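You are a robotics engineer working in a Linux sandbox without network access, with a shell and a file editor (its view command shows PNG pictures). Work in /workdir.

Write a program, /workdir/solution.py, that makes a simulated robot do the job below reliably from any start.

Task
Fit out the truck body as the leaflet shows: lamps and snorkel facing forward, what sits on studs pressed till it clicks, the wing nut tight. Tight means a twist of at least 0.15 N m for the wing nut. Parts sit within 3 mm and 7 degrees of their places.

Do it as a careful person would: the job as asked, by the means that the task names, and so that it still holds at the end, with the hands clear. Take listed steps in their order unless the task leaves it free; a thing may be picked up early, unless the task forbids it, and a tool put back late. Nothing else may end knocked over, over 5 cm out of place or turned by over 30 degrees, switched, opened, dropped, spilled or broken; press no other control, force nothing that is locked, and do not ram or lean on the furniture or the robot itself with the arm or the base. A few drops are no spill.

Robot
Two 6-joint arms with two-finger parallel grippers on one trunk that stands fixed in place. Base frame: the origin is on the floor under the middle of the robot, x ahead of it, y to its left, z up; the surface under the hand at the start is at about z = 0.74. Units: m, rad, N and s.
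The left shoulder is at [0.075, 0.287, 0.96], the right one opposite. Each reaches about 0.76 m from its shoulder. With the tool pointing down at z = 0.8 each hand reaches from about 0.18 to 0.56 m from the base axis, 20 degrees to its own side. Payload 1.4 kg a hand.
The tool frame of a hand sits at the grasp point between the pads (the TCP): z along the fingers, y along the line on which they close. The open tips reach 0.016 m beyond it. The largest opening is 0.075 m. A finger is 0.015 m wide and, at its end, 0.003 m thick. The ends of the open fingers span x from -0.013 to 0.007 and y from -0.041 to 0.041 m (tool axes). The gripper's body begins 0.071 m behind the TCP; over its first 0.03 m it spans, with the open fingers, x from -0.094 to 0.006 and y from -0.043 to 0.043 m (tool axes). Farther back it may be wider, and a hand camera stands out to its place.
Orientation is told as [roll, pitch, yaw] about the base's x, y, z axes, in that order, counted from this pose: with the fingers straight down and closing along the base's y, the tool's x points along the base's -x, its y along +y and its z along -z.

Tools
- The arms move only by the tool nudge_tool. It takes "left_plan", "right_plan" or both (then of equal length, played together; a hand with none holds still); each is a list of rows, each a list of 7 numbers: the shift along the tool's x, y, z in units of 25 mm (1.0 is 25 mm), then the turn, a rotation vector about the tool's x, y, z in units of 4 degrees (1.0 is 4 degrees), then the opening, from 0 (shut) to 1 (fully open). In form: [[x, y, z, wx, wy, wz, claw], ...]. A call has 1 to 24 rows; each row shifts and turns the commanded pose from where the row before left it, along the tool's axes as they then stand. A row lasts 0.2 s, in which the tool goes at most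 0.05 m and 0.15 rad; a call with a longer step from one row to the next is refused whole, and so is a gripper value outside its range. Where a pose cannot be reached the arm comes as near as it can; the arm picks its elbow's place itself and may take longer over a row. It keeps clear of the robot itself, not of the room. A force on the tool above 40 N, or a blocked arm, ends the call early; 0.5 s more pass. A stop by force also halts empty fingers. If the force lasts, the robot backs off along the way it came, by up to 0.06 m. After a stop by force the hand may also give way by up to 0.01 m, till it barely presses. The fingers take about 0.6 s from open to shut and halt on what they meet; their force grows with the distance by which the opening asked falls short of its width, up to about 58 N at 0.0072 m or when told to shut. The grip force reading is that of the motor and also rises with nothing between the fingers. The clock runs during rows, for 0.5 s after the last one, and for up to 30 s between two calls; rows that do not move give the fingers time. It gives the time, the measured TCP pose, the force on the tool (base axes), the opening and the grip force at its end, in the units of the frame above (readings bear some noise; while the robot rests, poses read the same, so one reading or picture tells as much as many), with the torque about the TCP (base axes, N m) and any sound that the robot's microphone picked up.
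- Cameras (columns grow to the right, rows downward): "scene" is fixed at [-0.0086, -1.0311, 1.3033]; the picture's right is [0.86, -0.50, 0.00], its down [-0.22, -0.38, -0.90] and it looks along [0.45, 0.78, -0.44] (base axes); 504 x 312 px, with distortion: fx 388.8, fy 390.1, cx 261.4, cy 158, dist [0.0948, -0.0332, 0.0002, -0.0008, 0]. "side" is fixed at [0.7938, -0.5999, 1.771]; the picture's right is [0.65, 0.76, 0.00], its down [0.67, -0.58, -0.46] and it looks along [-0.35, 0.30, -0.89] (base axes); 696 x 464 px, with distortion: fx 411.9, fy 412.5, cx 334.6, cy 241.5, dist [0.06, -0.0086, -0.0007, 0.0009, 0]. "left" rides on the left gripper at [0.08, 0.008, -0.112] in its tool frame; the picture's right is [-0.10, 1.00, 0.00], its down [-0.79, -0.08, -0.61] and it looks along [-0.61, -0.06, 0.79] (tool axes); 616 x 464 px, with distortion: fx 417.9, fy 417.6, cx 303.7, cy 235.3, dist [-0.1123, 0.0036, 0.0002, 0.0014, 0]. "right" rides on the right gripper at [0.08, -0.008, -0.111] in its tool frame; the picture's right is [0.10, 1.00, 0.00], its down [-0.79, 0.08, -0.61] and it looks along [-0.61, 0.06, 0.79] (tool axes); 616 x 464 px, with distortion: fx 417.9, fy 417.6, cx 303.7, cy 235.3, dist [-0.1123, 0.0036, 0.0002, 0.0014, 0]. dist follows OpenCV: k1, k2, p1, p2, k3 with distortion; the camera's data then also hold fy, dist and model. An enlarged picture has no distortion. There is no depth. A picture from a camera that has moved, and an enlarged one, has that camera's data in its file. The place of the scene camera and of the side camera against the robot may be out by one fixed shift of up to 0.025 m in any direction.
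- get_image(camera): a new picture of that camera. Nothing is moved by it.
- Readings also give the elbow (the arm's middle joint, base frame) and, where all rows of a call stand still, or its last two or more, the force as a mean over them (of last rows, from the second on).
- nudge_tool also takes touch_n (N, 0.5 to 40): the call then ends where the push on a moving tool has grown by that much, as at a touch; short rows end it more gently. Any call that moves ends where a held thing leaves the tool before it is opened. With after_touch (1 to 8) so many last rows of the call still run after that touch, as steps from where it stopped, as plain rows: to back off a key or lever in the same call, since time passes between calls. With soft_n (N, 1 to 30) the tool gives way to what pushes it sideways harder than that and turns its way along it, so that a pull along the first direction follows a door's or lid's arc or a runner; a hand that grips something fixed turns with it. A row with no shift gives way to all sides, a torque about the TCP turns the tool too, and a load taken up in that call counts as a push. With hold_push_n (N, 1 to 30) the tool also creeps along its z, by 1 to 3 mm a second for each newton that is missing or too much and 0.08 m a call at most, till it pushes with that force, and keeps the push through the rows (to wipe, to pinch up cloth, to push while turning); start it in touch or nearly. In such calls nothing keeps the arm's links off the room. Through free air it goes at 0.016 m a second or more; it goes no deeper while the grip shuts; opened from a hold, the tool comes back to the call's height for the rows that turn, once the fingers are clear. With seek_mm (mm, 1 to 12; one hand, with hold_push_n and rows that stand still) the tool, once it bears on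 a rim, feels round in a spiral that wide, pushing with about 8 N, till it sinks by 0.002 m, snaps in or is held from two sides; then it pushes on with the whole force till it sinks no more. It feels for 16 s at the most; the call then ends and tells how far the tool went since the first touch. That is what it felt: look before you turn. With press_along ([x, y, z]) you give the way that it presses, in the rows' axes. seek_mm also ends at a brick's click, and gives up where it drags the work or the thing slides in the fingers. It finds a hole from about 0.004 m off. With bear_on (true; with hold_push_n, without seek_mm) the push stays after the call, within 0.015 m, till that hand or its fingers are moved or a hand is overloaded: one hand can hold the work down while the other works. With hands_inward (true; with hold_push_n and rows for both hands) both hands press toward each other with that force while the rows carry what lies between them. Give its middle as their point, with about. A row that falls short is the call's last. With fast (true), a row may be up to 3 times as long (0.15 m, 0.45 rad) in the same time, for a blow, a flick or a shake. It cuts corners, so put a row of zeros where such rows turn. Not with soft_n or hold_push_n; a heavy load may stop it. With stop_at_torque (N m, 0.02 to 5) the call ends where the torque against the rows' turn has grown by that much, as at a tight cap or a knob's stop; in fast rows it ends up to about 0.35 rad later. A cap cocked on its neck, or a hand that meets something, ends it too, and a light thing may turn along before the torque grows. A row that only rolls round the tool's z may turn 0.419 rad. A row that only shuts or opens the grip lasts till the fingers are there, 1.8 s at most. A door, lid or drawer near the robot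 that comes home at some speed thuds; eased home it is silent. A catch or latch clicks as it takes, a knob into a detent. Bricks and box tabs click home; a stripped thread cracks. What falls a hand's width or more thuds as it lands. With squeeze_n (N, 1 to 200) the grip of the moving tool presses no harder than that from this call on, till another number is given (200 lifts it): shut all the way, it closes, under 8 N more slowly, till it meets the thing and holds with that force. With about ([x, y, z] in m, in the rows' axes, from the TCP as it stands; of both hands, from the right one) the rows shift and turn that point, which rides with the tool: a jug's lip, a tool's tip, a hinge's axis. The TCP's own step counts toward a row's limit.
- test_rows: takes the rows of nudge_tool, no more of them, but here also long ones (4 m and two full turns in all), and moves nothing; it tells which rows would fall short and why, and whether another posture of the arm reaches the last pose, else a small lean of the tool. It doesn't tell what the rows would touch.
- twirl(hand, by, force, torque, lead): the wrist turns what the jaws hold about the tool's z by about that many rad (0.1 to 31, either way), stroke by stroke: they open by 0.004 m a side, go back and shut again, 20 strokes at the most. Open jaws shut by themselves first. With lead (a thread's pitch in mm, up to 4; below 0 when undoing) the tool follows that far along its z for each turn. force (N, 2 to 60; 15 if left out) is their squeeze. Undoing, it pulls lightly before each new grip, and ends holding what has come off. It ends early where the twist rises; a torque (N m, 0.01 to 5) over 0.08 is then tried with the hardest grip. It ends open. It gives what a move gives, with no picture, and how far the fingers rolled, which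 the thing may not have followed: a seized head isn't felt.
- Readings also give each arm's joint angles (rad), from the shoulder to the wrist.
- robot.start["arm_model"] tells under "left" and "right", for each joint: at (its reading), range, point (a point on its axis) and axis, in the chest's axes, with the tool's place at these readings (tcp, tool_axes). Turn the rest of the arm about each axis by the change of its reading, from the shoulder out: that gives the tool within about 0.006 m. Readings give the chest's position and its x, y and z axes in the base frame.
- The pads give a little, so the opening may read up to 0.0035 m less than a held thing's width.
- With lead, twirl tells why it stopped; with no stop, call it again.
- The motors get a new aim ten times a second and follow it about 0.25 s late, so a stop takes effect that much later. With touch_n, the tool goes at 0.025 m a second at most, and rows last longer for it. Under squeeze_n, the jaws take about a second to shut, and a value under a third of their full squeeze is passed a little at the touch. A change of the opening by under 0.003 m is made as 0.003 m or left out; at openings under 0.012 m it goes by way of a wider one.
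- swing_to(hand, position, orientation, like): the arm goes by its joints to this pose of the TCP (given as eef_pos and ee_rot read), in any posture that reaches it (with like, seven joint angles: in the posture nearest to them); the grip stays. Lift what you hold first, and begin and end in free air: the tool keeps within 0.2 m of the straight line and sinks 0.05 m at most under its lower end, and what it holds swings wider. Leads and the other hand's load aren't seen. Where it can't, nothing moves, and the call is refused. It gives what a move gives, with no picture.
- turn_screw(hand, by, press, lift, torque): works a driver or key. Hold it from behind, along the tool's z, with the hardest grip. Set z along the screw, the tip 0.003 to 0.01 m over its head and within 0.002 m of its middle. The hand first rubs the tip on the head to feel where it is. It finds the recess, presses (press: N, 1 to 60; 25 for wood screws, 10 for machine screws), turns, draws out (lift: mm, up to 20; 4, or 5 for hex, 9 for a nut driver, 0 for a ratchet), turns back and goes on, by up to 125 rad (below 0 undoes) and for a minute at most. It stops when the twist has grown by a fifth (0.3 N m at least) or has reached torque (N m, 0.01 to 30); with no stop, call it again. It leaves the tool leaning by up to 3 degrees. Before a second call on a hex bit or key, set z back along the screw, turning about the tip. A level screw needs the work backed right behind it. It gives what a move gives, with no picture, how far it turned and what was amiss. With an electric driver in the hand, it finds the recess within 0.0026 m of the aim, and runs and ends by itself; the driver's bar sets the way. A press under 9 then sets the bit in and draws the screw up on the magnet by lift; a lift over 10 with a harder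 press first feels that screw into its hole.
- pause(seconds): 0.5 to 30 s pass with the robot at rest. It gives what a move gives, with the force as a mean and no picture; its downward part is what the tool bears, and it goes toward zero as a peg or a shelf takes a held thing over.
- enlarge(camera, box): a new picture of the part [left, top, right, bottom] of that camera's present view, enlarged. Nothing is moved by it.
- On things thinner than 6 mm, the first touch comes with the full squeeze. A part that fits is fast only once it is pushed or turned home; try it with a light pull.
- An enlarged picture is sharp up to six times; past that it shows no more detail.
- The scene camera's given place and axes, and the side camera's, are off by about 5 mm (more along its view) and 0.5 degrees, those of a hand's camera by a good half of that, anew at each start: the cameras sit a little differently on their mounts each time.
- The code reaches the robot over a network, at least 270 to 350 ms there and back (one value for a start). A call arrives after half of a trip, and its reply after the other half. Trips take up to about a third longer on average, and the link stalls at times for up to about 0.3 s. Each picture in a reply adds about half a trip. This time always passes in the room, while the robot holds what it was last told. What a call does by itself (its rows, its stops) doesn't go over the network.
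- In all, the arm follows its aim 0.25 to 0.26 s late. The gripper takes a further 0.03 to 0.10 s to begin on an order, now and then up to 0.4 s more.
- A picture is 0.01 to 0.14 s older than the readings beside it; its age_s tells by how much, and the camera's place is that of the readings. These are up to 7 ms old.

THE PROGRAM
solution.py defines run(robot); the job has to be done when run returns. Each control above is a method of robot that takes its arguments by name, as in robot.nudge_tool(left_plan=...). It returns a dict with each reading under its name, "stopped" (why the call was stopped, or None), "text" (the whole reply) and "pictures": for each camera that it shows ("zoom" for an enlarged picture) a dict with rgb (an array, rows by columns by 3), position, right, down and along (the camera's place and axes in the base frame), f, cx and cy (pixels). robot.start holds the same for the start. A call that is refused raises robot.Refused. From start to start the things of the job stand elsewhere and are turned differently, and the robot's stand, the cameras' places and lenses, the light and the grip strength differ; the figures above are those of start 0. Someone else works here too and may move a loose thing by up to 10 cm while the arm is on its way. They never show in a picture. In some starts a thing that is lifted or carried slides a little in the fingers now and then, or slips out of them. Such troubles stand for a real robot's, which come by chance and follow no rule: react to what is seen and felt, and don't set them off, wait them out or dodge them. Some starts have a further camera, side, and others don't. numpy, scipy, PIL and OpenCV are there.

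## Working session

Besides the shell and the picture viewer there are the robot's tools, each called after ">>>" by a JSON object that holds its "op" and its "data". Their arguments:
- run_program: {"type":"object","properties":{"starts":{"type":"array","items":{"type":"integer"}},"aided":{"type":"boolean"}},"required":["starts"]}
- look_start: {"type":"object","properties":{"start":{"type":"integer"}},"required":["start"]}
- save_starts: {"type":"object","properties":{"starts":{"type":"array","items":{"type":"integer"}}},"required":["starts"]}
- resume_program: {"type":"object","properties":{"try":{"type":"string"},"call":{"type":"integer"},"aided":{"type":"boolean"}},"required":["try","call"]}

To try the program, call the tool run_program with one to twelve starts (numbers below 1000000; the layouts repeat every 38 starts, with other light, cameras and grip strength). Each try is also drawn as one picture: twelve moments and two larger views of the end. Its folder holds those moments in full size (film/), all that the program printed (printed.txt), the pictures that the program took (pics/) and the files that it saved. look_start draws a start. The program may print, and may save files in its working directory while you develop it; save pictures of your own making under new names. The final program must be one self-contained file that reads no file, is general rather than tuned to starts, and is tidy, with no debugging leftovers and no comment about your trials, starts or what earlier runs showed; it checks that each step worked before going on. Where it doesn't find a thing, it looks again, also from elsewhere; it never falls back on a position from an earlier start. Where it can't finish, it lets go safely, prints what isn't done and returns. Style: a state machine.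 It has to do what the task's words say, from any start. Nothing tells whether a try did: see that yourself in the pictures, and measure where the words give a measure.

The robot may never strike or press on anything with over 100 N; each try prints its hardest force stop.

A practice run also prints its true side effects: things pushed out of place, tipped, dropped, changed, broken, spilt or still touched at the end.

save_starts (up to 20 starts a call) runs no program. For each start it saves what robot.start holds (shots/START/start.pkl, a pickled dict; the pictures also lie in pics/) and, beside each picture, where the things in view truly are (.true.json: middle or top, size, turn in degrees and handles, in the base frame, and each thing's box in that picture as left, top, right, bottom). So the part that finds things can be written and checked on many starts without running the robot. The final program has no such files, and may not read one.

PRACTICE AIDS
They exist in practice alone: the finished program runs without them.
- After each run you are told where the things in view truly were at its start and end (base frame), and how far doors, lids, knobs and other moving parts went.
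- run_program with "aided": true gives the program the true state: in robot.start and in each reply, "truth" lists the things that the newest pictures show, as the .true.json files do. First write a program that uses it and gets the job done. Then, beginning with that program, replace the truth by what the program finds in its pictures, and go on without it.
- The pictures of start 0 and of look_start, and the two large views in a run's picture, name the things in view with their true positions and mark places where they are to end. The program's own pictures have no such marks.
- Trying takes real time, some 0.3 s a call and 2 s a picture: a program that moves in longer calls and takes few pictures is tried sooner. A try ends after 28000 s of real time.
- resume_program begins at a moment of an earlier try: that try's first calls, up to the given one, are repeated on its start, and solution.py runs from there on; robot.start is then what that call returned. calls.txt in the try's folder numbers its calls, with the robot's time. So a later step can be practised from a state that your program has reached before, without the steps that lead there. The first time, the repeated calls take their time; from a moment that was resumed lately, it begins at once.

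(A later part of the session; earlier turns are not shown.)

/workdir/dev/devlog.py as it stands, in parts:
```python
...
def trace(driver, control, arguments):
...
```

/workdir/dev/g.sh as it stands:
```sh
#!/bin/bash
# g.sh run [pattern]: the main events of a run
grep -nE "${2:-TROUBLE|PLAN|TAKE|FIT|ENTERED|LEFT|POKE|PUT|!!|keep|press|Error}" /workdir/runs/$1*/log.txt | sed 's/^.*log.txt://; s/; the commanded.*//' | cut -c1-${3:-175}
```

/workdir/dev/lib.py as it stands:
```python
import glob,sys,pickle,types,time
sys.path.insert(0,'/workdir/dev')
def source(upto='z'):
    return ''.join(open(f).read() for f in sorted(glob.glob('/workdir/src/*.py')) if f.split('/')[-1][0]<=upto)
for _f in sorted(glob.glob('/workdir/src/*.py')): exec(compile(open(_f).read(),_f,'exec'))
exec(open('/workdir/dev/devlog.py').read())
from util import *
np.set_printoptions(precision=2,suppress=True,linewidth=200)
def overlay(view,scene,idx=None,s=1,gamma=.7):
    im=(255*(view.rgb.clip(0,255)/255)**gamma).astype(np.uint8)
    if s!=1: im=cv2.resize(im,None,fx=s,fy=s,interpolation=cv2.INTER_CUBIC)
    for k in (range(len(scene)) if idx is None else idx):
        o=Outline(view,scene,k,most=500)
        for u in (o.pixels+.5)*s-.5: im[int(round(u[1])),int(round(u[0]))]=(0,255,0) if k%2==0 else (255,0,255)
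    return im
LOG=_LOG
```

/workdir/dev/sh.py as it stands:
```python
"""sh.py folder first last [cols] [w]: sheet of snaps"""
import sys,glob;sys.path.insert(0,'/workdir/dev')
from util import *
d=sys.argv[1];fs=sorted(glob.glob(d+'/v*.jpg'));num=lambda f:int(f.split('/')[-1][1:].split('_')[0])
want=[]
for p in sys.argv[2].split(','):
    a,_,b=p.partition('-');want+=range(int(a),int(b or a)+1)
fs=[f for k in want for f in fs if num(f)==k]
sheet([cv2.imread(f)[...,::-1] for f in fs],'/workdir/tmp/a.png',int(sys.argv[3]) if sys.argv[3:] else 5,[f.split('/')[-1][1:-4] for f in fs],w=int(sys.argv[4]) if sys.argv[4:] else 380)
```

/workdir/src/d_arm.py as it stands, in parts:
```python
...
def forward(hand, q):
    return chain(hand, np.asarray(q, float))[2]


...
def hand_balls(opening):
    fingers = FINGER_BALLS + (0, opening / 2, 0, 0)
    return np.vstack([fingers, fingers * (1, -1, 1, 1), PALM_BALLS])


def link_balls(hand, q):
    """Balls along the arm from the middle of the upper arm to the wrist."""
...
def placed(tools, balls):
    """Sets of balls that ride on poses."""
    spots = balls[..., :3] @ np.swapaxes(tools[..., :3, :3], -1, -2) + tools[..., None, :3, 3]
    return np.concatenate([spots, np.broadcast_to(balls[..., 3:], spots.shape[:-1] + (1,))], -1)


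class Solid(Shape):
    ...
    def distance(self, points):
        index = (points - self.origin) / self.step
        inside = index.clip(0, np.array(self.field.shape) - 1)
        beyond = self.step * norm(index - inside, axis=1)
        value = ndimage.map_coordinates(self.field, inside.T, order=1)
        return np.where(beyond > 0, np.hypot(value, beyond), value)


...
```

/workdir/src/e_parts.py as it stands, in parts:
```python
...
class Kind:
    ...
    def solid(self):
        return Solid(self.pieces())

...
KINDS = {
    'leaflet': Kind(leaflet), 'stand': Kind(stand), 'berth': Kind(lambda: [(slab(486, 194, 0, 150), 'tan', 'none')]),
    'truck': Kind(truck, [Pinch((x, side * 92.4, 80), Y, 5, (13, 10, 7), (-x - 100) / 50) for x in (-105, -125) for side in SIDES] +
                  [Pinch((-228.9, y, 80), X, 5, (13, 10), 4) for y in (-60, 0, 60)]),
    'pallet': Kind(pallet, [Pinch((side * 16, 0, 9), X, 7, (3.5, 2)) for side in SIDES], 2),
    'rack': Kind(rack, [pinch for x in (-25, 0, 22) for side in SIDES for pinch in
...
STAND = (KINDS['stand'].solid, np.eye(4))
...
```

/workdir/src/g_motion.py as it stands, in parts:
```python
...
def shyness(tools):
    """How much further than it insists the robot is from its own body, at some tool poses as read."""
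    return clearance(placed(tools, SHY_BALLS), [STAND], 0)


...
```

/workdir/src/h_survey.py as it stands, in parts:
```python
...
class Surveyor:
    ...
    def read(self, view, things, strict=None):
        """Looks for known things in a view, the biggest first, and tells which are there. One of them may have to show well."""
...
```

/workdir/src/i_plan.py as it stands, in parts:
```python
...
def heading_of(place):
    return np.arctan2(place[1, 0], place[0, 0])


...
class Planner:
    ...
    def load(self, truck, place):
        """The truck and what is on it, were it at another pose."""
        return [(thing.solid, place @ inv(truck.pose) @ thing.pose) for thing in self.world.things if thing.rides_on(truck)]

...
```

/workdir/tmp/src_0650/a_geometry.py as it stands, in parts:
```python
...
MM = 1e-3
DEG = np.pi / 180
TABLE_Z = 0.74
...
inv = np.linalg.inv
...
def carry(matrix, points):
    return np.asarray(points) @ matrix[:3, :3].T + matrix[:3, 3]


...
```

>>> {"op": "run_program", "data": {"starts": [0,7,13,21], "aided": true}}

```text
start 0: the program ran to its end; ended at 1994 s after 946 calls; force stops 1, the hardest at 40 N; side effects: none; picture: runs/046_start0/film.png
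truly, at the start (base frame, m): truck body middle [0.56, -0.126, 0.818], turned -104.0 degrees; fuel can middle [0.44, 0.321, 0.763], turned -100.0 degrees; water can middle [0.27, 0.335, 0.763], turned -54.0 degrees; model extinguisher middle [0.596, 0.177, 0.763], turned -40.0 degrees; spare tyre middle [0.549, 0.311, 0.757], turned -94.0 degrees; roof rack middle [0.612, -0.508, 0.756], turned -59.0 degrees; spot lamp middle [0.303, -0.168, 0.747], turned -122.0 degrees; spot lamp middle [0.371, -0.049, 0.747], turned -43.0 degrees; spot lamp middle [0.251, -0.501, 0.747], turned -157.0 degrees; spot lamp middle [0.362, -0.111, 0.747], turned 95.0 degrees; recovery board middle [0.27, 0.024, 0.756], turned -92.0 degrees; recovery board middle [0.32, 0.022, 0.756], turned -92.0 degrees; cargo case middle [0.304, -0.221, 0.754], turned 5.0 degrees; snorkel middle [0.374, -0.552, 0.748], turned 111.0 degrees; winch middle [0.239, -0.387, 0.751], turned -24.0 degrees; bull bar middle [0.328, -0.382, 0.748], turned -170.0 degrees
truly, at the end (base frame, m): truck body middle [0.487, 0.076, 0.818], turned -94.0 degrees; fuel can middle [0.451, 0.287, 0.827], turned 86.0 degrees; water can middle [0.449, 0.265, 0.827], turned -94.0 degrees; model extinguisher middle [0.447, 0.236, 0.827], turned -44.0 degrees; spare tyre middle [0.536, 0.23, 0.821], turned -142.0 degrees; roof rack middle [0.612, -0.508, 0.756], turned -59.0 degrees; spot lamp middle [0.303, -0.168, 0.747], turned -122.0 degrees; spot lamp middle [0.332, -0.458, 0.747], turned 35.0 degrees; spot lamp middle [0.251, -0.501, 0.747], turned -157.0 degrees; spot lamp middle [0.267, -0.597, 0.754], turned 59.0 degrees; recovery board middle [0.27, 0.024, 0.756], turned -92.0 degrees; recovery board middle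 [0.32, 0.022, 0.756], turned -92.0 degrees; cargo case middle [0.304, -0.221, 0.754], turned 5.0 degrees; snorkel middle [0.4, -0.014, 0.864], turned -95.0 degrees; winch middle [0.47, -0.15, 0.79], turned -95.0 degrees; bull bar middle [0.47, -0.15, 0.814], turned -94.0 degrees
t 1993.5 cpu 389 pics 311 fitted 8 failures 7.5

start 7: the program ran to its end; ended at 1637 s after 624 calls; force stops 0; side effects: none; picture: runs/046_start7/film.png
truly, at the start (base frame, m): truck body middle [0.564, -0.01, 0.818], turned -94.0 degrees; fuel can middle [0.434, 0.487, 0.763], turned 64.0 degrees; water can middle [0.428, 0.372, 0.763], turned 143.0 degrees; model extinguisher middle [0.321, -0.009, 0.763], turned 125.0 degrees; spare tyre middle [0.653, 0.332, 0.757], turned 148.0 degrees; roof rack middle [0.541, -0.412, 0.756], turned 179.0 degrees; spot lamp middle [0.252, 0.037, 0.747], turned 178.0 degrees; spot lamp middle [0.298, -0.298, 0.747], turned 46.0 degrees; spot lamp middle [0.287, -0.229, 0.747], turned -137.0 degrees; spot lamp middle [0.285, -0.075, 0.747], turned -128.0 degrees; recovery board middle [0.359, 0.132, 0.756], turned -73.0 degrees; recovery board middle [0.407, 0.146, 0.756], turned -73.0 degrees; cargo case middle [0.375, -0.205, 0.754], turned -165.0 degrees; snorkel middle [0.435, -0.095, 0.748], turned -107.0 degrees; winch middle [0.397, -0.391, 0.751], turned -149.0 degrees; bull bar middle [0.272, -0.508, 0.748], turned -118.0 degrees
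truly, at the end (base frame, m): truck body middle [0.511, -0.239, 0.818], turned -150.0 degrees; fuel can middle [0.434, 0.487, 0.763], turned 64.0 degrees; water can middle [0.428, 0.372, 0.763], turned 143.0 degrees; model extinguisher middle [0.321, -0.009, 0.763], turned 125.0 degrees; spare tyre middle [0.653, 0.332, 0.757], turned 148.0 degrees; roof rack middle [0.44, -0.477, 0.756], turned -175.0 degrees; spot lamp middle [0.252, 0.037, 0.747], turned 178.0 degrees; spot lamp middle [0.287, -0.229, 0.747], turned -137.0 degrees; spot lamp middle [0.285, -0.075, 0.747], turned -128.0 degrees; recovery board middle [0.359, 0.132, 0.756], turned -73.0 degrees; recovery board middle [0.407, 0.146, 0.756], turned -73.0 degrees; cargo case middle [0.359, -0.208, 0.754], turned -167.0 degrees; snorkel middle [0.387, -0.219, 0.864], turned -150.0 degrees; winch middle [0.315, -0.353, 0.79], turned -151.0 degrees; bull bar middle [0.315, -0.353, 0.814], turned -150.0 degrees; cool box middle [0.376, 0.543, 0.758], turned -73.0 degrees
t 1629.9 cpu 623 pics 293 fitted 2 failures 7.5

start 13: the program ran to its end; ended at 1832 s after 770 calls; force stops 1, the hardest at 40 N; side effects: none; picture: runs/046_start13/film.png
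truly, at the start (base frame, m): truck body middle [0.439, -0.143, 0.818], turned -90.0 degrees; fuel can middle [0.309, 0.079, 0.763], turned -110.0 degrees; water can middle [0.453, 0.171, 0.763], turned -98.0 degrees; model extinguisher middle [0.295, -0.233, 0.763], turned -63.0 degrees; spare tyre middle [0.416, 0.275, 0.757], turned -160.0 degrees; roof rack middle [0.637, -0.456, 0.756], turned 14.0 degrees; spot lamp middle [0.27, -0.162, 0.747], turned -56.0 degrees; spot lamp middle [0.39, -0.419, 0.747], turned -143.0 degrees; spot lamp middle [0.334, -0.441, 0.747], turned -23.0 degrees; spot lamp middle [0.26, -0.442, 0.747], turned -118.0 degrees; recovery board middle [0.226, -0.038, 0.756], turned -86.0 degrees; recovery board middle [0.276, -0.035, 0.756], turned -86.0 degrees; cargo case middle [0.224, -0.238, 0.754], turned 142.0 degrees; snorkel middle [0.24, -0.387, 0.748], turned -96.0 degrees; winch middle [0.208, -0.482, 0.751], turned -166.0 degrees; bull bar middle [0.477, -0.569, 0.748], turned 1.0 degrees
truly, at the end (base frame, m): truck body middle [0.439, -0.143, 0.818], turned -90.0 degrees; fuel can middle [0.309, 0.079, 0.763], turned -110.0 degrees; water can middle [0.453, 0.171, 0.763], turned -98.0 degrees; model extinguisher middle [0.295, -0.233, 0.763], turned -63.0 degrees; spare tyre middle [0.416, 0.275, 0.757], turned -160.0 degrees; roof rack middle [0.637, -0.456, 0.756], turned 14.0 degrees; spot lamp middle [0.27, -0.162, 0.747], turned -56.0 degrees; spot lamp middle [0.393, -0.414, 0.747], turned -144.0 degrees; spot lamp middle [0.345, -0.448, 0.747], turned -51.0 degrees; spot lamp middle [0.26, -0.442, 0.747], turned -118.0 degrees; recovery board middle [0.226, -0.038, 0.756], turned -86.0 degrees; recovery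 board middle [0.276, -0.035, 0.756], turned -86.0 degrees; cargo case middle [0.224, -0.238, 0.754], turned 142.0 degrees; snorkel middle [0.317, -0.39, 0.75], turned -104.0 degrees; winch middle [0.208, -0.482, 0.751], turned -166.0 degrees; bull bar middle [0.477, -0.569, 0.748], turned 1.0 degrees
t 1831.6 cpu 613 pics 234 fitted 0 failures 7.0

start 21: the program ran to its end; ended at 1372 s after 519 calls; force stops 0; side effects: none; picture: runs/046_start21/film.png
truly, at the start (base frame, m): truck body middle [0.624, -0.024, 0.818], turned 85.0 degrees; fuel can middle [0.426, 0.128, 0.763], turned 46.0 degrees; water can middle [0.317, 0.291, 0.763], turned -44.0 degrees; model extinguisher middle [0.332, 0.044, 0.763], turned -78.0 degrees; spare tyre middle [0.507, 0.419, 0.757], turned 140.0 degrees; roof rack middle [0.549, -0.524, 0.756], turned 60.0 degrees; spot lamp middle [0.292, -0.065, 0.747], turned -159.0 degrees; spot lamp middle [0.455, -0.339, 0.747], turned 104.0 degrees; spot lamp middle [0.468, -0.133, 0.747], turned -100.0 degrees; spot lamp middle [0.399, -0.405, 0.747], turned -162.0 degrees; recovery board middle [0.407, 0.017, 0.756], turned -111.0 degrees; recovery board middle [0.454, -0.001, 0.756], turned -111.0 degrees; cargo case middle [0.322, 0.173, 0.754], turned -146.0 degrees; snorkel middle [0.417, -0.26, 0.748], turned -130.0 degrees; winch middle [0.33, -0.146, 0.751], turned -163.0 degrees; bull bar middle [0.29, -0.35, 0.748], turned -160.0 degrees
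truly, at the end (base frame, m): truck body middle [0.486, 0.037, 0.818], turned 84.0 degrees; fuel can middle [0.28, 0.087, 0.763], turned -115.0 degrees; water can middle [0.317, 0.291, 0.763], turned -44.0 degrees; model extinguisher middle [0.332, 0.044, 0.763], turned -78.0 degrees; spare tyre middle [0.507, 0.419, 0.757], turned 140.0 degrees; roof rack middle [0.549, -0.524, 0.756], turned 60.0 degrees; spot lamp middle [0.292, -0.065, 0.747], turned -159.0 degrees; spot lamp middle [0.455, -0.339, 0.747], turned 104.0 degrees; spot lamp middle [0.272, -0.487, 0.747], turned 110.0 degrees; spot lamp middle [0.399, -0.405, 0.747], turned -162.0 degrees; recovery board middle [0.287, 0.515, 0.744], turned -66.0 degrees; recovery board middle [0.372, 0.428, 0.744], turned -82.0 degrees; cargo case middle [0.322, 0.173, 0.754], turned -146.0 degrees; snorkel middle [0.332, -0.006, 0.775], turned -47.0 degrees; winch middle [0.33, -0.146, 0.751], turned -163.0 degrees; bull bar middle [0.29, -0.35, 0.748], turned -160.0 degrees
t 1371.6 cpu 504 pics 217 fitted 0 failures 7
```

```bash
cd /workdir; head -30 tmp/ps2.txt; cat tmp/d1.txt
```

```text
07:06:32
%CPU     ELAPSED COMMAND
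 0.5    03:36:20 [kdamond.0]
07:07:32
%CPU     ELAPSED COMMAND
07:08:32
%CPU     ELAPSED COMMAND
07:09:33
%CPU     ELAPSED COMMAND
07:10:33
%CPU     ELAPSED COMMAND
07:11:33
%CPU     ELAPSED COMMAND
1 BAD 17 347s t2460 puts 21  case 99 [ 0.47 -0.15]->[ 0.38 -0.2 ] [clear: no way to move the case was found] [ 0.47 -0.15]->[0.46 0.2 ] tow*2 rescue:cooler stroke135/15
2 OK  17 223s t1904 puts 14  lamp 4.8 [ 0.41 -0.04]->[0.44 0.12] tow*2 rescue:board rescue:water can rescue:nut stroke135/0
3 BAD 17 347s t2117 puts 18 P snorkel 99 [ 0.52 -0.15]->[ 0.44 -0.24] [clear: no way to move the snorkel was found] [ 0.52 -0.15]->[ 0.42 -0.16] tow*2 stroke135/15
4 OK  17 194s t1914 puts 14 P lamp 3.8 [ 0.57 -0.15]->[ 0.38 -0.16] tow*2 stroke180/8
5 BAD 17 278s t2456 puts 20 P board 99 [choose: no way to move the board was found]*4 [ 0.51 -0.02]->[ 0.46 -0.12] tow*2 rescue:board rescue:snorkel shy*2 lax11 stroke180/0
6 BAD 16 331s t3042 puts 31 P pallet 99 [0.58 0.07]->[0.38 0.16]*3 [clear: no way to move the board was found] [clear: no way to move the pallet was found]*2 [0.58 0.07]->[ 0.48 -0.08] tow*2 rescue:board [choose: no way to move the board was found]*6 rescue:tyre stroke165/0
```

```bash
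cd /workdir; pkill -f dev/dry.py; dev/g.sh 046_start0 "TROUBLE|BERTH|TAKE|FIT|ENTERED|LEFT|POKE|PUT|!!|press|Error|SCREW|adrift" 150 | cut -d: -f2-
```

```text
 138.8 BERTH [0.56 -0.12] [0.56 -0.12] []
 138.8 TAKE snorkel right (0, 0, 22) [1 0 0] lean 4.25 q [-0.62 0.79 1.63 0.72 1.55 -0.98]
 183.4 PUT snorkel [0.29 -0.57 0.75] lean 3.32
 207.8 TAKE snorkel right (0, 0, 22) [1 0 0] lean 48.08 q [-1.21 0.63 2.06 0.47 0.78 -1.56]
 241.9 PUT snorkel [0.28 -0.59 0.74] lean 45.22
 262.0 TAKE snorkel right (0, 0, 22) [-0.71 0.71 0] lean 7.68 q [-0.79 0.83 1.53 0.92 1.69 -0.57]
 281.9 TROUBLE fetch the fingers missed the snorkel
 286.9 BERTH [0.56 -0.12] [0.56 -0.12] []
 286.9 TAKE snorkel right (0, 0, 22) [0.00 1 0] lean 14.85 q [-0.92 1.01 1.23 1.18 1.60 0.08]
 318.7 FIT snorkel right lean 14.86 q [0.05 0.51 1.74 0.84 1.35 1.89]
 337.1   !! nudge_tool None ['heard: snap']
 337.1   press 22.19 F [-3.30 1.20 22.50] clicks 1
 340.1 ENTERED snorkel 0
 345.4 LEFT snorkel True True [0.97 -0.07 3.62 -0.35 -1.32 -0.09] TRUE [2.2, -4.5, -1.4] c [0.46, -0.201, 0.864] yaw -104.0 tilt 0 z [0.828, 0.899
 345.4 TAKE winch right (0, 0, 18) [0 1 0] lean 33.05 q [-0.41 0.86 1.82 1.06 1.62 -0.00]
 372.8 PUT winch [0.24 -0.60 0.74] lean 50.78
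 398.1 TAKE winch right (0, 0, 18) [0 1 0] lean 0.64 q [-1.15 0.58 1.97 0.61 1.60 1.63]
 426.8 FIT winch right lean 0.90 q [-0.19 0.85 1.32 1.01 1.60 1.62]
 459.7   !! nudge_tool None ['heard: snap']
 459.7   press 24.00 F [-2.60 1.40 24.50] clicks 1
 462.8 ENTERED winch 0
 468.2 LEFT winch True True [-0.89 0.91 0.92 1.33 1.35 0.59] TRUE [1.2, -4.5, 0.3] c [0.506, -0.346, 0.79] yaw -104.0 tilt 0 z [0.776, 0.803]
 468.2 TAKE bull bar right (0, 62, 19) [0 1 0] lean 43.53 q [-0.61 0.39 2.56 -0.36 1.09 -0.64]
 502.9 FIT bull bar right lean 52.22 q [-0.49 0.96 1.59 0.93 0.74 1.18]
 533.4   press 18.45 F [1.08 -1.21 19.41] clicks 0
 553.8   press 18.75 F [0.81 -1.33 20.16] clicks 0
 594.7   press 18.86 F [0.05 -0.18 20.65] clicks 0
 677.2 TROUBLE fit the right arm does not get where it should
 680.7 PUT bull bar [0.36 -0.37 0.75] lean 51.83
 697.2   adrift [-1.09 8.01 4.69 31.63 24.69 1.47]
 710.8 BERTH [0.56 -0.12] [0.56 -0.12] []
 710.8 TAKE bull bar right (0, -62, 19) [0 1 0] lean 43.62 q [-0.61 0.41 2.54 -0.32 1.04 -0.73]
 750.7 FIT bull bar right lean 52.85 q [-0.50 0.98 1.56 0.96 0.73 1.15]
 781.8   press 18.18 F [0.76 0.08 20.27] clicks 0
 822.1   press 18.11 F [0.50 1.30 19.12] clicks 0
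 859.7   press 18.87 F [1.67 -0.91 20.43] clicks 0
 884.4   press 19.06 F [0.91 0.42 21.10] clicks 0
 906.5   press 19.19 F [0.40 0.53 21.36] clicks 0
 923.5   press 18.91 F [2.07 -0.91 18.71] clicks 0
 926.4 ENTERED bull bar 6
 932.6 LEFT bull bar True False [-1.45 -0.38 2.03 0.34 2.31 0.18] TRUE [2.3, -4.2, -0.8] c [0.506, -0.346, 0.815] yaw -104.0 tilt 0 z [0.777, 0.85
 932.6 POKE bull bar right lean 2.34
 954.2   !! nudge_tool None ['heard: snap']
 954.2   press 24.00 F [-2.40 0 24.50] clicks 1
 959.4 LEFT bull bar True True [0.86 -0.28 1.89 -0.55 -2.87 -0.40] TRUE [1.3, -5.1, -1.6] c [0.506, -0.346, 0.814] yaw -104.0 tilt 0 z [0.776, 0.8
 959.4 TAKE water can left (0, 0, 31) [0 1 0] lean 0.09 q [0.01 0.23 2.47 0.43 1.58 0.94]
 980.6 PUT water can [0.41 0.13 0.74] lean 1.08
1002.7 TAKE water can left (0, 0, 33) [1 0 0] lean 22.50 q [-0.45 0.50 2.05 0.19 1.60 -0.01]
1028.1 FIT water can left lean 22.38 q [-0.45 1.00 0.88 0.88 1.50 -0.23]
1055.3 ENTERED water can 0
1060.8 LEFT water can True False [-0.44 0.54 0.35 0.69 -0.09 -0.91] TRUE [2.3, -4.4, 0.4] c [0.554, 0.067, 0.827] yaw -105.0 tilt 0 z [0.804, 0.8
1060.8 TROUBLE choose no way to move the fuel can was found
1060.8 BERTH [0.56 -0.12] [0.56 -0.12] []
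1060.8 TROUBLE choose no way to move the fuel can was found
1060.8 BERTH [0.56 -0.12] [0.56 -0.12] []
1060.8 TROUBLE choose no way to move the fuel can was found
1060.8 BERTH [0.56 -0.12] [0.46 -0.08] ['lamp', 'lamp']
1060.8 TAKE lamp right (2.5, 0, 18.6) [0 1 0] lean 45.08 q [0.30 0.53 2.26 0.05 0.87 -1.10]
1125.3 PUT lamp [0.27 -0.59 0.74] lean 46.16
1156.3 TAKE lamp right (2.5, 0, 18.6) [0 1 0] lean 0.16 q [0.58 0.77 1.66 0.74 1.60 1.42]
1191.5 PUT lamp [0.35 -0.45 0.75] lean 1.80
1218.9 TAKE truck left (-125, -92.4, 80) [0 1 0] lean 22.49 q [-0.52 1.10 0.75 1.17 1.97 1.25]
1287.2 BERTH [0.46 -0.08] [0.46 -0.08] []
1287.2 TAKE fuel can left (0, 0, 31) [0 1 0] lean 7.54 q [-0.12 0.63 1.87 0.63 1.45 1.62]
1323.8 FIT fuel can left lean 7.81 q [-0.27 0.55 1.70 0.86 1.72 -1.78]
1354.2 ENTERED fuel can 0
1359.6 LEFT fuel can True False [0.13 -1.42 1.23 -0.05 -0.04 0.43] TRUE [4.2, -4.0, -0.4] c [0.43, 0.127, 0.827] yaw 85.0 tilt 0 z [0.804, 0.85]
1359.6 TAKE cooler left (0, 0, 28) [0 1 0] lean 22.22 q [-0.30 0.35 2.32 0.17 1.84 0.66]
1389.8 FIT cooler left lean 22.02 q [-0.59 0.68 1.47 0.78 1.93 1.01]
1415.5   !! nudge_tool None ['heard: snap']
1415.5   press 23.21 F [-4.20 4.20 24.60] clicks 1
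1418.4 ENTERED cooler 0
1423.6 LEFT cooler True True [0.48 0.07 -0.33 -0.12 -0.31 -0.00] TRUE -
1423.6 TAKE extinguisher left (0, 0, 28) [0 1 0] lean 22.49 q [-0.23 1.08 1.00 0.67 1.50 -0.23]
1452.9 FIT extinguisher left lean 21.44 q [-0.57 0.53 1.72 0.55 1.42 -0.48]
1480.0 ENTERED extinguisher 0
1485.4 LEFT extinguisher True False [-0.49 -0.09 0.80 -0.26 -0.40 -0.30] TRUE [3.1, -4.2, -0.3] c [0.425, 0.076, 0.827] yaw -45.0 tilt 0 z [0.804
1485.4 TAKE tyre left (0, 35, 26) [0 1 0] lean 14.58 q [0.06 0.86 1.38 0.78 1.35 -1.14]
1510.9 FIT tyre left lean 15.73 q [-0.44 0.86 1.14 0.96 1.37 -0.85]
1541.0 ENTERED tyre 0
1546.1 LEFT tyre True False [-0.88 0.55 1.15 0.20 0.61 0.25] TRUE [2.6, -4.1, -0.1] c [0.514, 0.067, 0.821] yaw -141.0 tilt 0 z [0.804, 0.838]
1546.1 BERTH [0.46 -0.08] [0.48 0.08] []
1546.1 TAKE truck left (-125, -92.4, 80) [0 1 0] lean 14.86 q [-0.66 0.59 1.66 0.74 1.81 0.97]
1572.9   !! nudge_tool stopped in row 4 (left hand): the force on the tool passed its limit at 40 N (the readings are from after the stop)
1572.9 TROUBLE tow the left arm was stopped
1576.6 BERTH [0.46 -0.08] [0.48 0.08] []
1576.6 TAKE truck left (-125, -92.4, 80) [0 1 0] lean 14.88 q [-0.46 0.52 1.88 0.64 1.83 -1.97]
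1651.3 BERTH [0.48 0.08] [0.48 0.08] []
1651.3 TAKE nut left (0, 0, 13) [0 1 0] lean 22.38 q [-0.06 0.33 2.46 -0.04 1.62 0.07]
1692.2 PUT nut [0.32 0.26 0.75] lean 27.33
1711.5 TAKE nut left [-1.40 2.36 10.09] [-0.11 -0.39 -0.91] lean 0.00 q [-0.32 0.31 2.49 0.34 1.59 1.76]
1734.9 PUT nut [0.30 0.39 0.75] lean 17.95
1758.4 TROUBLE put_down the nut is not where it was
1764.8 BERTH [0.48 0.08] [0.48 0.08] []
1764.8 TAKE nut left [-1.53 2.06 10.21] [0.10 0.38 0.92] lean 0.00 q [0.09 0.30 2.50 0.33 1.58 1.65]
1808.8 PUT nut [0.32 0.40 0.75] lean 12.75
1823.7 TAKE nut left [-2.48 1.47 9.99] [0.11 -0.38 -0.92] lean 8.00 q [0.60 0.45 2.30 0.40 1.71 -1.51]
1858.6 PUT nut [0.34 0.37 0.75] lean 7.93
1880.5 TAKE nut left [-2.32 -0.79 9.20] [-0.10 -0.31 0.95] lean 8.00 q [0.46 0.38 2.41 0.34 1.71 -1.65]
1906.9 PUT nut [0.36 0.40 0.75] lean 8.07
1923.5 TAKE nut left [-2.18 0.56 8.81] [-0.07 0.29 0.95] lean 8.00 q [0.37 0.48 2.17 0.37 1.48 -0.68]
1951.4 PUT nut [0.28 0.30 0.75] lean 9.13
1967.3 TAKE nut left [-2.00 0.03 12.50] [0.16 0.90 0.41] lean 0.00 q [0.20 0.32 2.47 0.35 1.58 -0.86]
1988.4 TROUBLE fetch the fingers missed the nut
```

View /workdir/runs/046_start0/film.png

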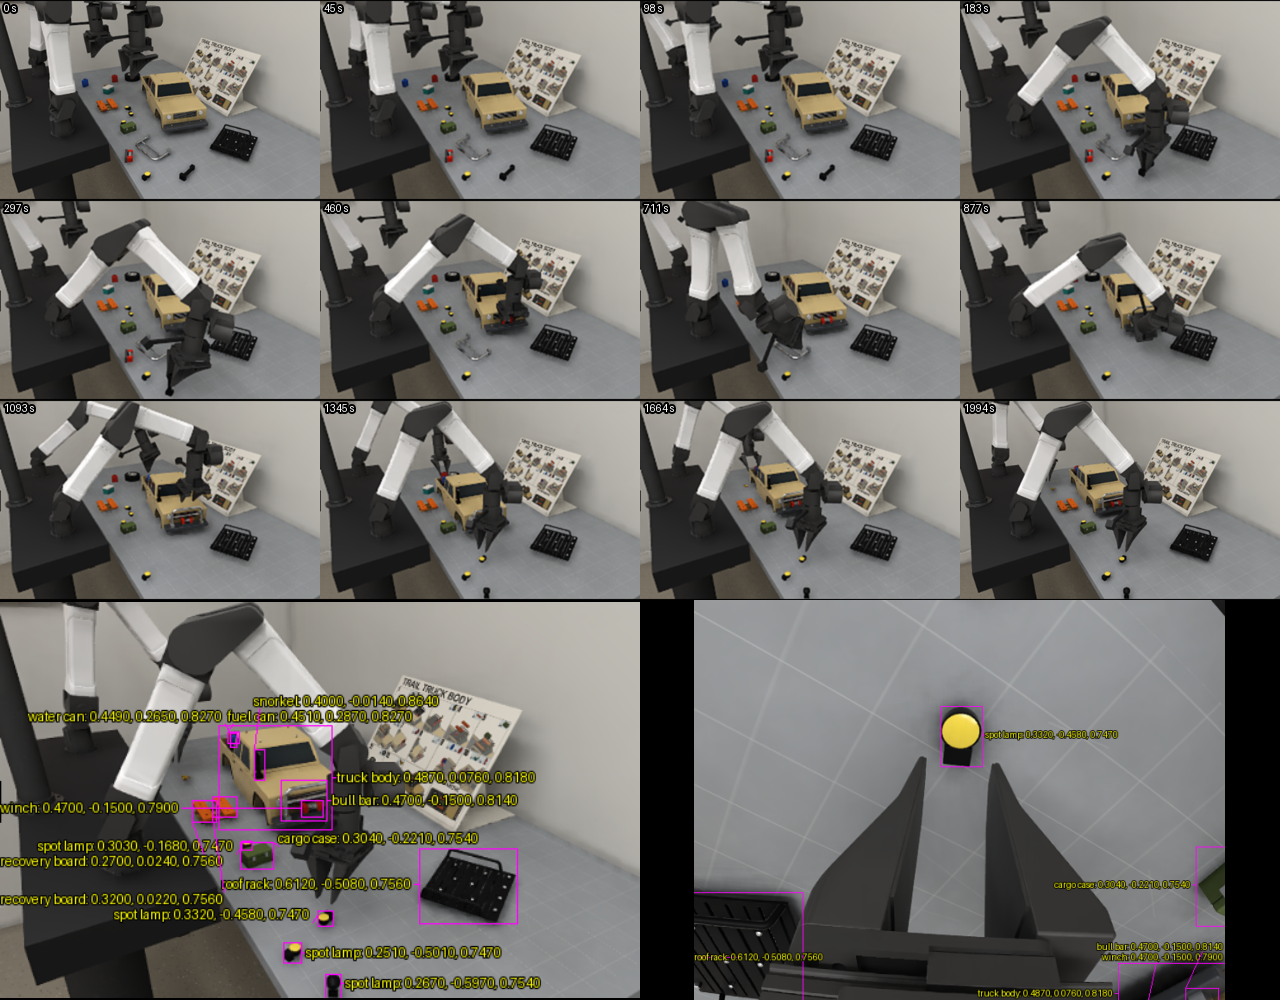

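```bash
cd /workdir; L=runs/046_start0/log.txt; awk '$1>1651 && $1<1765' $L | grep -vE "trim|grid|see left (truck|lamp|board|case|pallet|tyre|cooler|water|fuel|ext|leaf|snor)" | cut -c1-190 | head -80
```

```text
1651.3 == keep 795 8 
1651.3 BERTH [0.48 0.08] [0.48 0.08] []
1651.3 PLAN nut direct inf best 11.12 further 9.20 take 0.35 final 1.24 211
1651.3 TAKE nut left (0, 0, 13) [0 1 0] lean 22.38 q [-0.06 0.33 2.46 -0.04 1.62 0.07]
1672.1    see left nut  0.79 114.35 0.35 [-0.60 0.14 0.75 0.36 -0.24 0.31]
1672.1    -> v265_1672_left.jpg
1672.1    see left nut wide 0.83 111.32 0.44 [-0.75 0.07 0.78 -0.08 0.17 -0.19]
1672.1    -> v266_1672_left.jpg
1676.3    see left nut wide 0.83 110.31 0.83 [0.05 -0.57 0.75 -0.08 0.19 0.05]
1676.3    -> v267_1676_left.jpg
1676.3   settled 0 0.61
1679.2    see left nut wide 0.82 110.10 1.27 [0.35 -0.33 0.71 -0.12 0.06 -0.09]
1679.2    -> v268_1679_left.jpg
1688.1   settled 5 3.77
1690.0   shut 30.70 of 31.60 57.80 [-2.57 0.64 -1.31 -1.27 -0.17 0.20]
1692.2    see left nut wide 0.86 93.76 0.43 [0.42 0.32 -0.56 0.31 0.47 -0.50]
1692.2    -> v269_1692_left.jpg
1692.2   in hand [2.72 -0.02 1.36 0.57 -0.17 0.33] [0.73 0.28 0.92 1.19 1.17 1.18]
1692.2 PUT nut [0.32 0.26 0.75] lean 27.33
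1697.7    -> v270_1697_left.jpg
1697.7    see left nut wide 0.88 98.49 5.58 [0.57 0.44 -1.09 -0.30 0.24 -0.40]
1697.7    -> v271_1697_left.jpg
1703.9   settled 1 0.51
1706.1   landed -0.98 [0.98 3.11 1.64 0.10 -0.94 1.29]
1711.5    see left nut wide 0.84 111.24 5.59 [1.53 -1.38 -1.12 -0.44 -4.54 17.52]
1711.5    -> v272_1711_left.jpg
1711.5 == keep 822 8 
1711.5 PLAN rescue nut 0.08 0.22
1711.5 TAKE nut left [-1.40 2.36 10.09] [-0.11 -0.39 -0.91] lean 0.00 q [-0.32 0.31 2.49 0.34 1.59 1.76]
1720.5    see left nut wide 0.77 111.51 2.24 [0.88 -0.75 -1.53 0.62 -0.43 1.06]
1720.5    -> v273_1720_left.jpg
1720.5    see left nut wide 0.82 111.49 1.26 [-0.01 0.04 0.07 0.49 -1.69 -0.35]
1720.5    -> v274_1720_left.jpg
1724.1    see left nut wide 0.83 114.42 0.77 [1.10 0.61 -0.11 0.27 -0.97 -0.17]
1724.1    -> v275_1724_left.jpg
1726.5   settled 1 0.80
1728.5    see left nut wide 0.81 113.49 1.27 [2.14 0.80 -0.35 0.27 -1.15 -0.15]
1728.5    -> v276_1728_left.jpg
1730.8   settled 1 0.59
1732.6   shut 10.40 of 22.00 58.00 [-0.48 0.11 0.55 0.18 0.44 0.60]
1734.9 PUT nut [0.30 0.39 0.75] lean 17.95
1747.9    -> v277_1747_left.jpg
1751.0   settled 0 0.35
1753.3   landed -0.03 [-0.00 -3.90 0.20 0.34 -0.02 -1.24]
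1758.4    see left nut wide 0.34 115.47 3.57 [0.25 -1.18 4.07 0.95 5.03 -5.56]
1758.4    -> v278_1758_left.jpg
1758.4    see left nut wide 0.28 112.52 9.19 [9.10 3.22 6.23 20.55 -4.90 -12.06]
1758.4    -> v279_1758_left.jpg
1758.4 TROUBLE put_down the nut is not where it was
1758.4 scan left [0.00 -0.11 1.72 1.33 1.61 -1.46] 42.89 98.94 ['nut']
1764.8    case 35
1764.8   identify left ('nut',) [0.29 0.37 0.75] nut q 0.61 l 1.24 shown 1.00 room 40.00 [0.29 0.37 0.75]
1764.8    see left nut wide 0.61 113.81 2.54 [1.51 0.27 -0.05 -0.97 -6.79 10.71]
1764.8    -> v280_1764_left.jpg
1764.8    -> v281_1764_left.jpg
1764.8 == keep 848 8 
1764.8 BERTH [0.48 0.08] [0.48 0.08] []
1764.8 PLAN rescue nut 0.08 0.18
1764.8 TAKE nut left [-1.53 2.06 10.21] [0.10 0.38 0.92] lean 0.00 q [0.09 0.30 2.50 0.33 1.58 1.65]
```

```bash
cd /workdir; rm -f tmp/a.png; python dev/sh.py runs/046_start0 266,269,271,272,274,276,278,280 4 330; awk '$1>1676 && $1<1690' runs/046_start0/log.txt | grep trim
```

```text
1681.5     trim 4.35 [0 16 1 -10 0 -2] [-3 0 4 -8 -2 1]
1683.1     trim 4.37 [0 14 1 -6 -3 -3] [-1 0 0 -0 -2 -1]
1684.8     trim 4.31 [0 14 1 -6 -3 -3] [-1 2 0 -4 -5 -3]
1686.5     trim 4.09 [0 11 0 0 0 -2] [-3 2 -1 -2 -5 -5]
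1688.1     trim 4.07 [0 11 0 0 0 0] [-3 2 -1 0 -7 -0]
```

View /workdir/tmp/a.png

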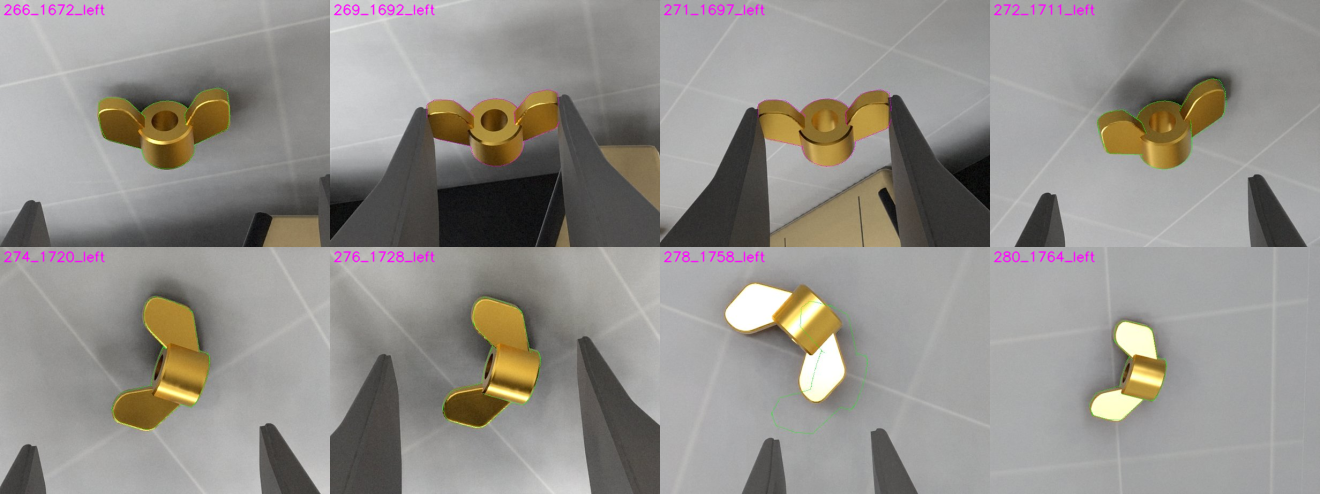

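```bash
cd /workdir; cat > dev/near.py <<'EOF'
"""near.py RUN v1 v2..: clearance of the hand from things when those pictures were taken"""
exec(open('/workdir/dev/lib.py').read())
for n in sys.argv[2:]:
    f=glob.glob(f'/workdir/runs/{sys.argv[1]}/v{int(n):03d}_*.pk')[0];d=pickle.load(open(f,'rb'));T,w=d['arms'][d['hand']];b=hand_balls(w);B=placed(T,b)
    out=[]
    for name,S,P in [(t[1],KINDS[t[1]].solid,t[2]) for t in d['things'] if t[3]!='held']+[('stand',*STAND)]:
        c=S.distance(carry(inv(P),B[:,:3]))-B[:,3];k=c.argmin()
        if c[k]<.012: out.append(f'{name} {c[k]/MM:.1f} at {(b[k,:3]/MM).round()}')
    c=B[:,2]-B[:,3]-TABLE_Z;k=c.argmin()
    print(n,d['t'],'tcp',T[:3,3].round(3),f'table {c[k]/MM:.1f} at {(b[k,:3]/MM).round()}','shy',round(float(shyness(forward(d['hand'],d['q'][None]))[0]/MM),1),*out,sep=' | ')
EOF
python dev/near.py 046_start0 267 268; L=runs/046_start0/log.txt; awk '$1>1546 && $1<1580' $L | grep -vE "grid|see left (lamp|board|case|pallet|tyre|cooler|water|fuel|ext|leaf|snor|nut|winch|bull)" | cut -c1-190 | head -40
```

```text
267 | 1676.3 | tcp | [0.35 0.28 0.78] | table 18.4 at [ 6. 31. 16.] | shy | 13.9
268 | 1679.2 | tcp | [0.36 0.28 0.76] | table 6.8 at [ 6. 31. 16.] | shy | 19.7 | truck 10.5 at [-58.  41. -50.] | fuel can 10.0 at [-94.  28. -61.] | nut 8.9 at [  6. -28.  16.]
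1546.1    see left truck  0.84 296.79 0.87 [0.07 0.18 0.44 0.05 -0.09 0.03]
1546.1    -> v247_1546_left.jpg
1546.1 LEFT tyre True False [-0.88 0.55 1.15 0.20 0.61 0.25] TRUE [2.6, -4.1, -0.1] c [0.514, 0.067, 0.821] yaw -141.0 tilt 0 z [0.804, 0.838]
1546.1 == keep 748 8 
1546.1 BERTH [0.46 -0.08] [0.48 0.08] []
1546.1 PLAN tow [4.16 4.14 4.04 3.94 3.84 0.84]
1546.1 TAKE truck left (-125, -92.4, 80) [0 1 0] lean 14.86 q [-0.66 0.59 1.66 0.74 1.81 0.97]
1566.2    see left truck  0.66 1257.35 5.17 [-0.29 0.41 1.27 0.31 -0.09 0.11]
1566.2    -> v248_1566_left.jpg
1566.2    see left truck  0.64 1392.06 2.87 [-0.15 0.36 0.64 0.16 -0.11 0.09]
1566.2    -> v249_1566_left.jpg
1570.7    see left truck  0.68 1286.38 2.48 [-0.31 0.35 0.76 0.21 -0.00 0.07]
1570.7    -> v250_1570_left.jpg
1570.7   settled 0 1.71
1572.9   !! nudge_tool stopped in row 4 (left hand): the force on the tool passed its limit at 40 N (the readings are from after the stop); the commanded pose is now the measured one ['stopp
1572.9 TROUBLE tow the left arm was stopped
1576.6 == keep 758 8 
1576.6 BERTH [0.46 -0.08] [0.48 0.08] []
1576.6 PLAN tow [4.16 5.10 5.00 4.90 4.80 1.80]
1576.6 TAKE truck left (-125, -92.4, 80) [0 1 0] lean 14.88 q [-0.46 0.52 1.88 0.64 1.83 -1.97]
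```

```bash
cd /workdir; python dev/near.py 046_start0 249 250 251 252 253 254; rm -f tmp/a.png; python dev/sh.py runs/046_start0 249,250,254,268 4 330; python - <<'EOF'
import pickle,numpy as np
np.set_printoptions(precision=3,suppress=True,linewidth=200)
T=pickle.load(open('runs/046_start0/trace.pkl','rb'))
for e in T:
    if 1560<e['t']<1580 or 1674<e['t']<1691:
        q,aim,l,F,w=e['left'];print(round(e['t'],1),e['control'],q,((aim-q)*1000).round(),F.round(1),round(w,4))
EOF
grep -A12 "^start 13" /dev/null; grep -h "!!" runs/046_start13/log.txt | cut -c1-600 | head -3; grep -h "!! nudge_tool stopped" runs/046_start0/log.txt | cut -c150-900
```

```text
249 | 1566.2 | tcp | [0.38 0.07 0.86] | table 104.9 at [  6. -10.  16.] | shy | 40.0 | cooler 8.0 at [-6.  9. 16.]
250 | 1570.7 | tcp | [0.38 0.06 0.84] | table 83.3 at [ 6. 10. 16.] | shy | 40.0 | truck 3.9 at [ 6.  7. 16.] | cooler 4.6 at [-5. 11.  3.]
251 | 1599.1 | tcp | [0.38 0.06 0.86] | table 105.8 at [-6.  9. 16.] | shy | 40.0 | cooler 7.5 at [ -0. -10.  16.]
252 | 1608.8 | tcp | [0.38 0.07 0.82] | table 65.2 at [-6. -5. 16.] | shy | 40.0 | truck -1.2 at [6. 2. 3.] | water can 9.6 at [-41. -11. -32.] | cooler 3.6 at [  6. -12. -16.]
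253 | 1611.7 | tcp | [0.38 0.08 0.82] | table 65.2 at [-6. -5. 16.] | shy | 40.0 | truck -1.4 at [6. 2. 3.] | water can 9.4 at [-41. -11. -32.] | cooler 3.6 at [  6. -12. -16.]
254 | 1614.7 | tcp | [0.39 0.09 0.82] | table 65.9 at [-6. -5. 16.] | shy | 40.0 | truck -1.8 at [6. 2. 3.] | water can 9.3 at [-41. -11. -32.] | cooler 3.5 at [  6. -12. -16.]
1562.4 nudge_tool [-0.566  0.591  1.222  1.2    1.766  0.82 ] [ -73.  -71.  376. -334.   45.  170.] [ 6.9 -3.8  1. ] 0.0141
1566.2 nudge_tool [-0.637  0.523  1.611  0.859  1.81   0.993] [ -2.  -3. -13.   8.   1.  -2.] [-0.3  0.3 -0.5] 0.0141
1570.7 nudge_tool [-0.653  0.561  1.641  0.79   1.812  0.972] [ -1.   1. -16.   3.   1.   3.] [-1.8  0.6 -1. ] 0.0141
1572.9 nudge_tool [-0.662  0.577  1.643  0.762  1.81   0.967] [ -2.  19.  -4. -20.   3.  -1.] [-1.  -0.4  1.1] 0.0141
1574.2 nudge_tool [-0.662  0.577  1.643  0.762  1.81   0.967] [ -1.  -1. -12.   2.  -2.  -2.] [-2.7  2.  -1.4] 0.0141
1576.6 nudge_tool [-0.65   0.53   1.597  0.859  1.81   0.979] [ 3. -8. -3. -1. -0.  2.] [ 0.2 -0.8 -1.2] 0.0141
1676.3 nudge_tool [-0.074  0.259  2.473  0.014  1.623  0.066] [-1. -0. -7. -0.  0.  4.] [-1.7 -0.4  0.3] 0.0555
1679.2 nudge_tool [-0.075  0.326  2.453 -0.036  1.621  0.07 ] [  1.  12.  -2. -17.   1.   0.] [-2.8 -0.4  4.8] 0.0555
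1681.5 nudge_tool [-0.077  0.326  2.457 -0.044  1.62   0.07 ] [ 3. 17. -9. -3.  1. -2.] [-5.5 -0.9  5.3] 0.0555
1683.1 nudge_tool [-0.079  0.326  2.457 -0.044  1.617  0.07 ] [ 1. 18. -6. -8. -1. -2.] [-4.6 -0.9  5.3] 0.0555
1684.8 nudge_tool [-0.079  0.328  2.458 -0.048  1.613  0.066] [ 1. 18. -6. -6.  1.  0.] [-4.4 -0.9  4.8] 0.0555
1686.5 nudge_tool [-0.082  0.329  2.457 -0.05   1.608  0.062] [ 3. 18. -6. -2.  5.  3.] [-4.6  0.3  5. ] 0.0555
1688.1 nudge_tool [-0.085  0.331  2.456 -0.05   1.6    0.061] [ 2. 19. -5. -3.  7.  1.] [-5.6 -0.7  7.3] 0.0555
1690.0 nudge_tool [-0.085  0.333  2.456 -0.049  1.598  0.062] [ 2. 17. -5. -4.  9.  1.] [-3.2  0.1  3. ] 0.0307
 426.3   !! nudge_tool stopped in row 24 (right hand): the held thing left the tool; the commanded pose is now the measured one ['heard: thud', 'stopped in row 24 (right hand): the held thing left the tool; the commanded pose is now the measured one']
1777.3   !! nudge_tool stopped in row 4 (right hand): the force on the tool passed its limit at 40 N (the readings are from after the stop); the commanded pose is now the measured one ['stopped in row 4 (right hand): the force on the tool passed its limit at 40 N (the readings are from after the stop); the commanded pose is now the measured one']
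nded pose is now the measured one ['stopped in row 4 (left hand): the force on the tool passed its limit at 40 N (the readings are from after the stop); the commanded pose is now the measured one']
```

View /workdir/tmp/a.png

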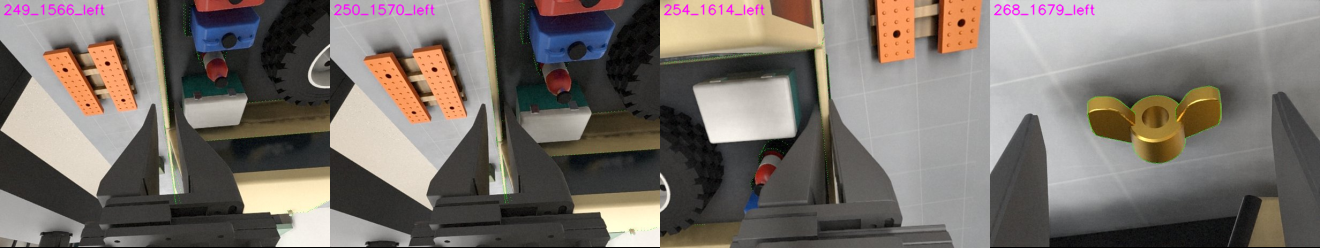

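```bash
cd /workdir; python - <<'EOF'
exec(open('/workdir/dev/lib.py').read())
d=pickle.load(open(glob.glob('runs/046_start0/v268*.pk')[0],'rb'))
for t in d['things']:
    if t[1] in('truck','fuel can','nut','water can'): print(t[1],carry(t[2],KINDS[t[1]].solid.middle)*1000,heading_of(t[2])/DEG if 'heading_of' in globals() else '')
T,w=d['arms']['left'];print(T,w)
for k in ('left','right'): print(k,d['arms'][k][0][:3,3])
B=link_balls('left',d['q']);print(B*1000)
EOF
sed -n '/^def finger/,/^def stand/p' src/b_shapes.py; awk '$1>1651 && $1<1690' runs/046_start0/log.txt | grep -E "see left (truck|fuel)|grid"; ls runs/046_start0/film
```

```text
truck [484.62  80.11 817.22] -94.26135811436419
water can [447.03 269.11 827.06] 85.51962897829371
fuel can [448.73 292.13 826.13] -93.51710344256058
nut [364.5  275.62 746.84] -111.92235079737901
[[-0.91  0.16  0.38  0.36]
 [ 0.15  0.99 -0.07  0.28]
 [-0.38 -0.   -0.92  0.76]
 [ 0.    0.    0.    1.  ]] 0.0555
left [0.36 0.28 0.76]
right [ 0.33 -0.46  0.8 ]
[[ 130.46  294.73 1110.08   42.  ]
 [ 147.3   293.46 1160.11   42.  ]
 [ 164.14  292.2  1210.13   42.  ]
 [ 192.67  290.07 1168.58   42.  ]
 [ 221.19  287.93 1127.02   42.  ]
 [ 249.71  285.8  1085.47   42.  ]
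 [ 278.24  283.66 1043.91   42.  ]
 [ 306.76  281.53 1002.36   42.  ]
 [ 321.07  280.46  968.25   42.  ]
 [ 335.38  279.39  934.15   42.  ]
 [ 367.55  276.98  947.73   42.  ]]
def finger():
    """The finger on the tool's +y side, when shut."""
    base, knee, tip, front = -59.9, -8.1, 16.1, 5.6
    back_knee, back_tip = -25.0, -6.1
    ribs = [((front, 2.8, tip - 1), (back_tip, 2.2, tip)), ((front, 6.4, knee), (back_knee, 5.0, knee)),
            ((front, 15.9, -32.2), (-38.8, 8.0, -30.6)), ((front, 26.6, base), (-64.0, 17.3, base))]
    pieces = [(np.array([(x, y * outer, z) for x, y, z in lower + upper for outer in (0, 1)]), 'finger', 'outline')
              for lower, upper in zip(ribs, ribs[1:])]
    return pieces + [(box((-94, front), (0, 21), (-71.0, base)), 'finger', 'none')]


def palm():
    return [(box((-80, -8), (-48, 48), (-92, -78)), 'finger', 'none'), (box((-80, 5), (-45, 45), (-80, -68)), 'finger', 'none'),
            (disc(29, (-200, -90), at=(-44, 0, 0), sides=12), 'finger', 'none')]


def stand():
1672.1    grid left 0.90 1115.46 3.90
1672.1    see left truck wide 0.74 597.27 4.57 [-0.89 0.15 1.20 -0.14 0.14 -0.14]
1672.1    see left fuel can  0.46 57.89 8.08 [1.08 -5.26 0.83 -0.17 -1.46 1.75]
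00_0s.png
01_45s.png
02_98s.png
03_183s.png
04_297s.png
05_460s.png
06_711s.png
07_877s.png
08_1093s.png
09_1345s.png
10_1664s.png
11_1994s.png
```

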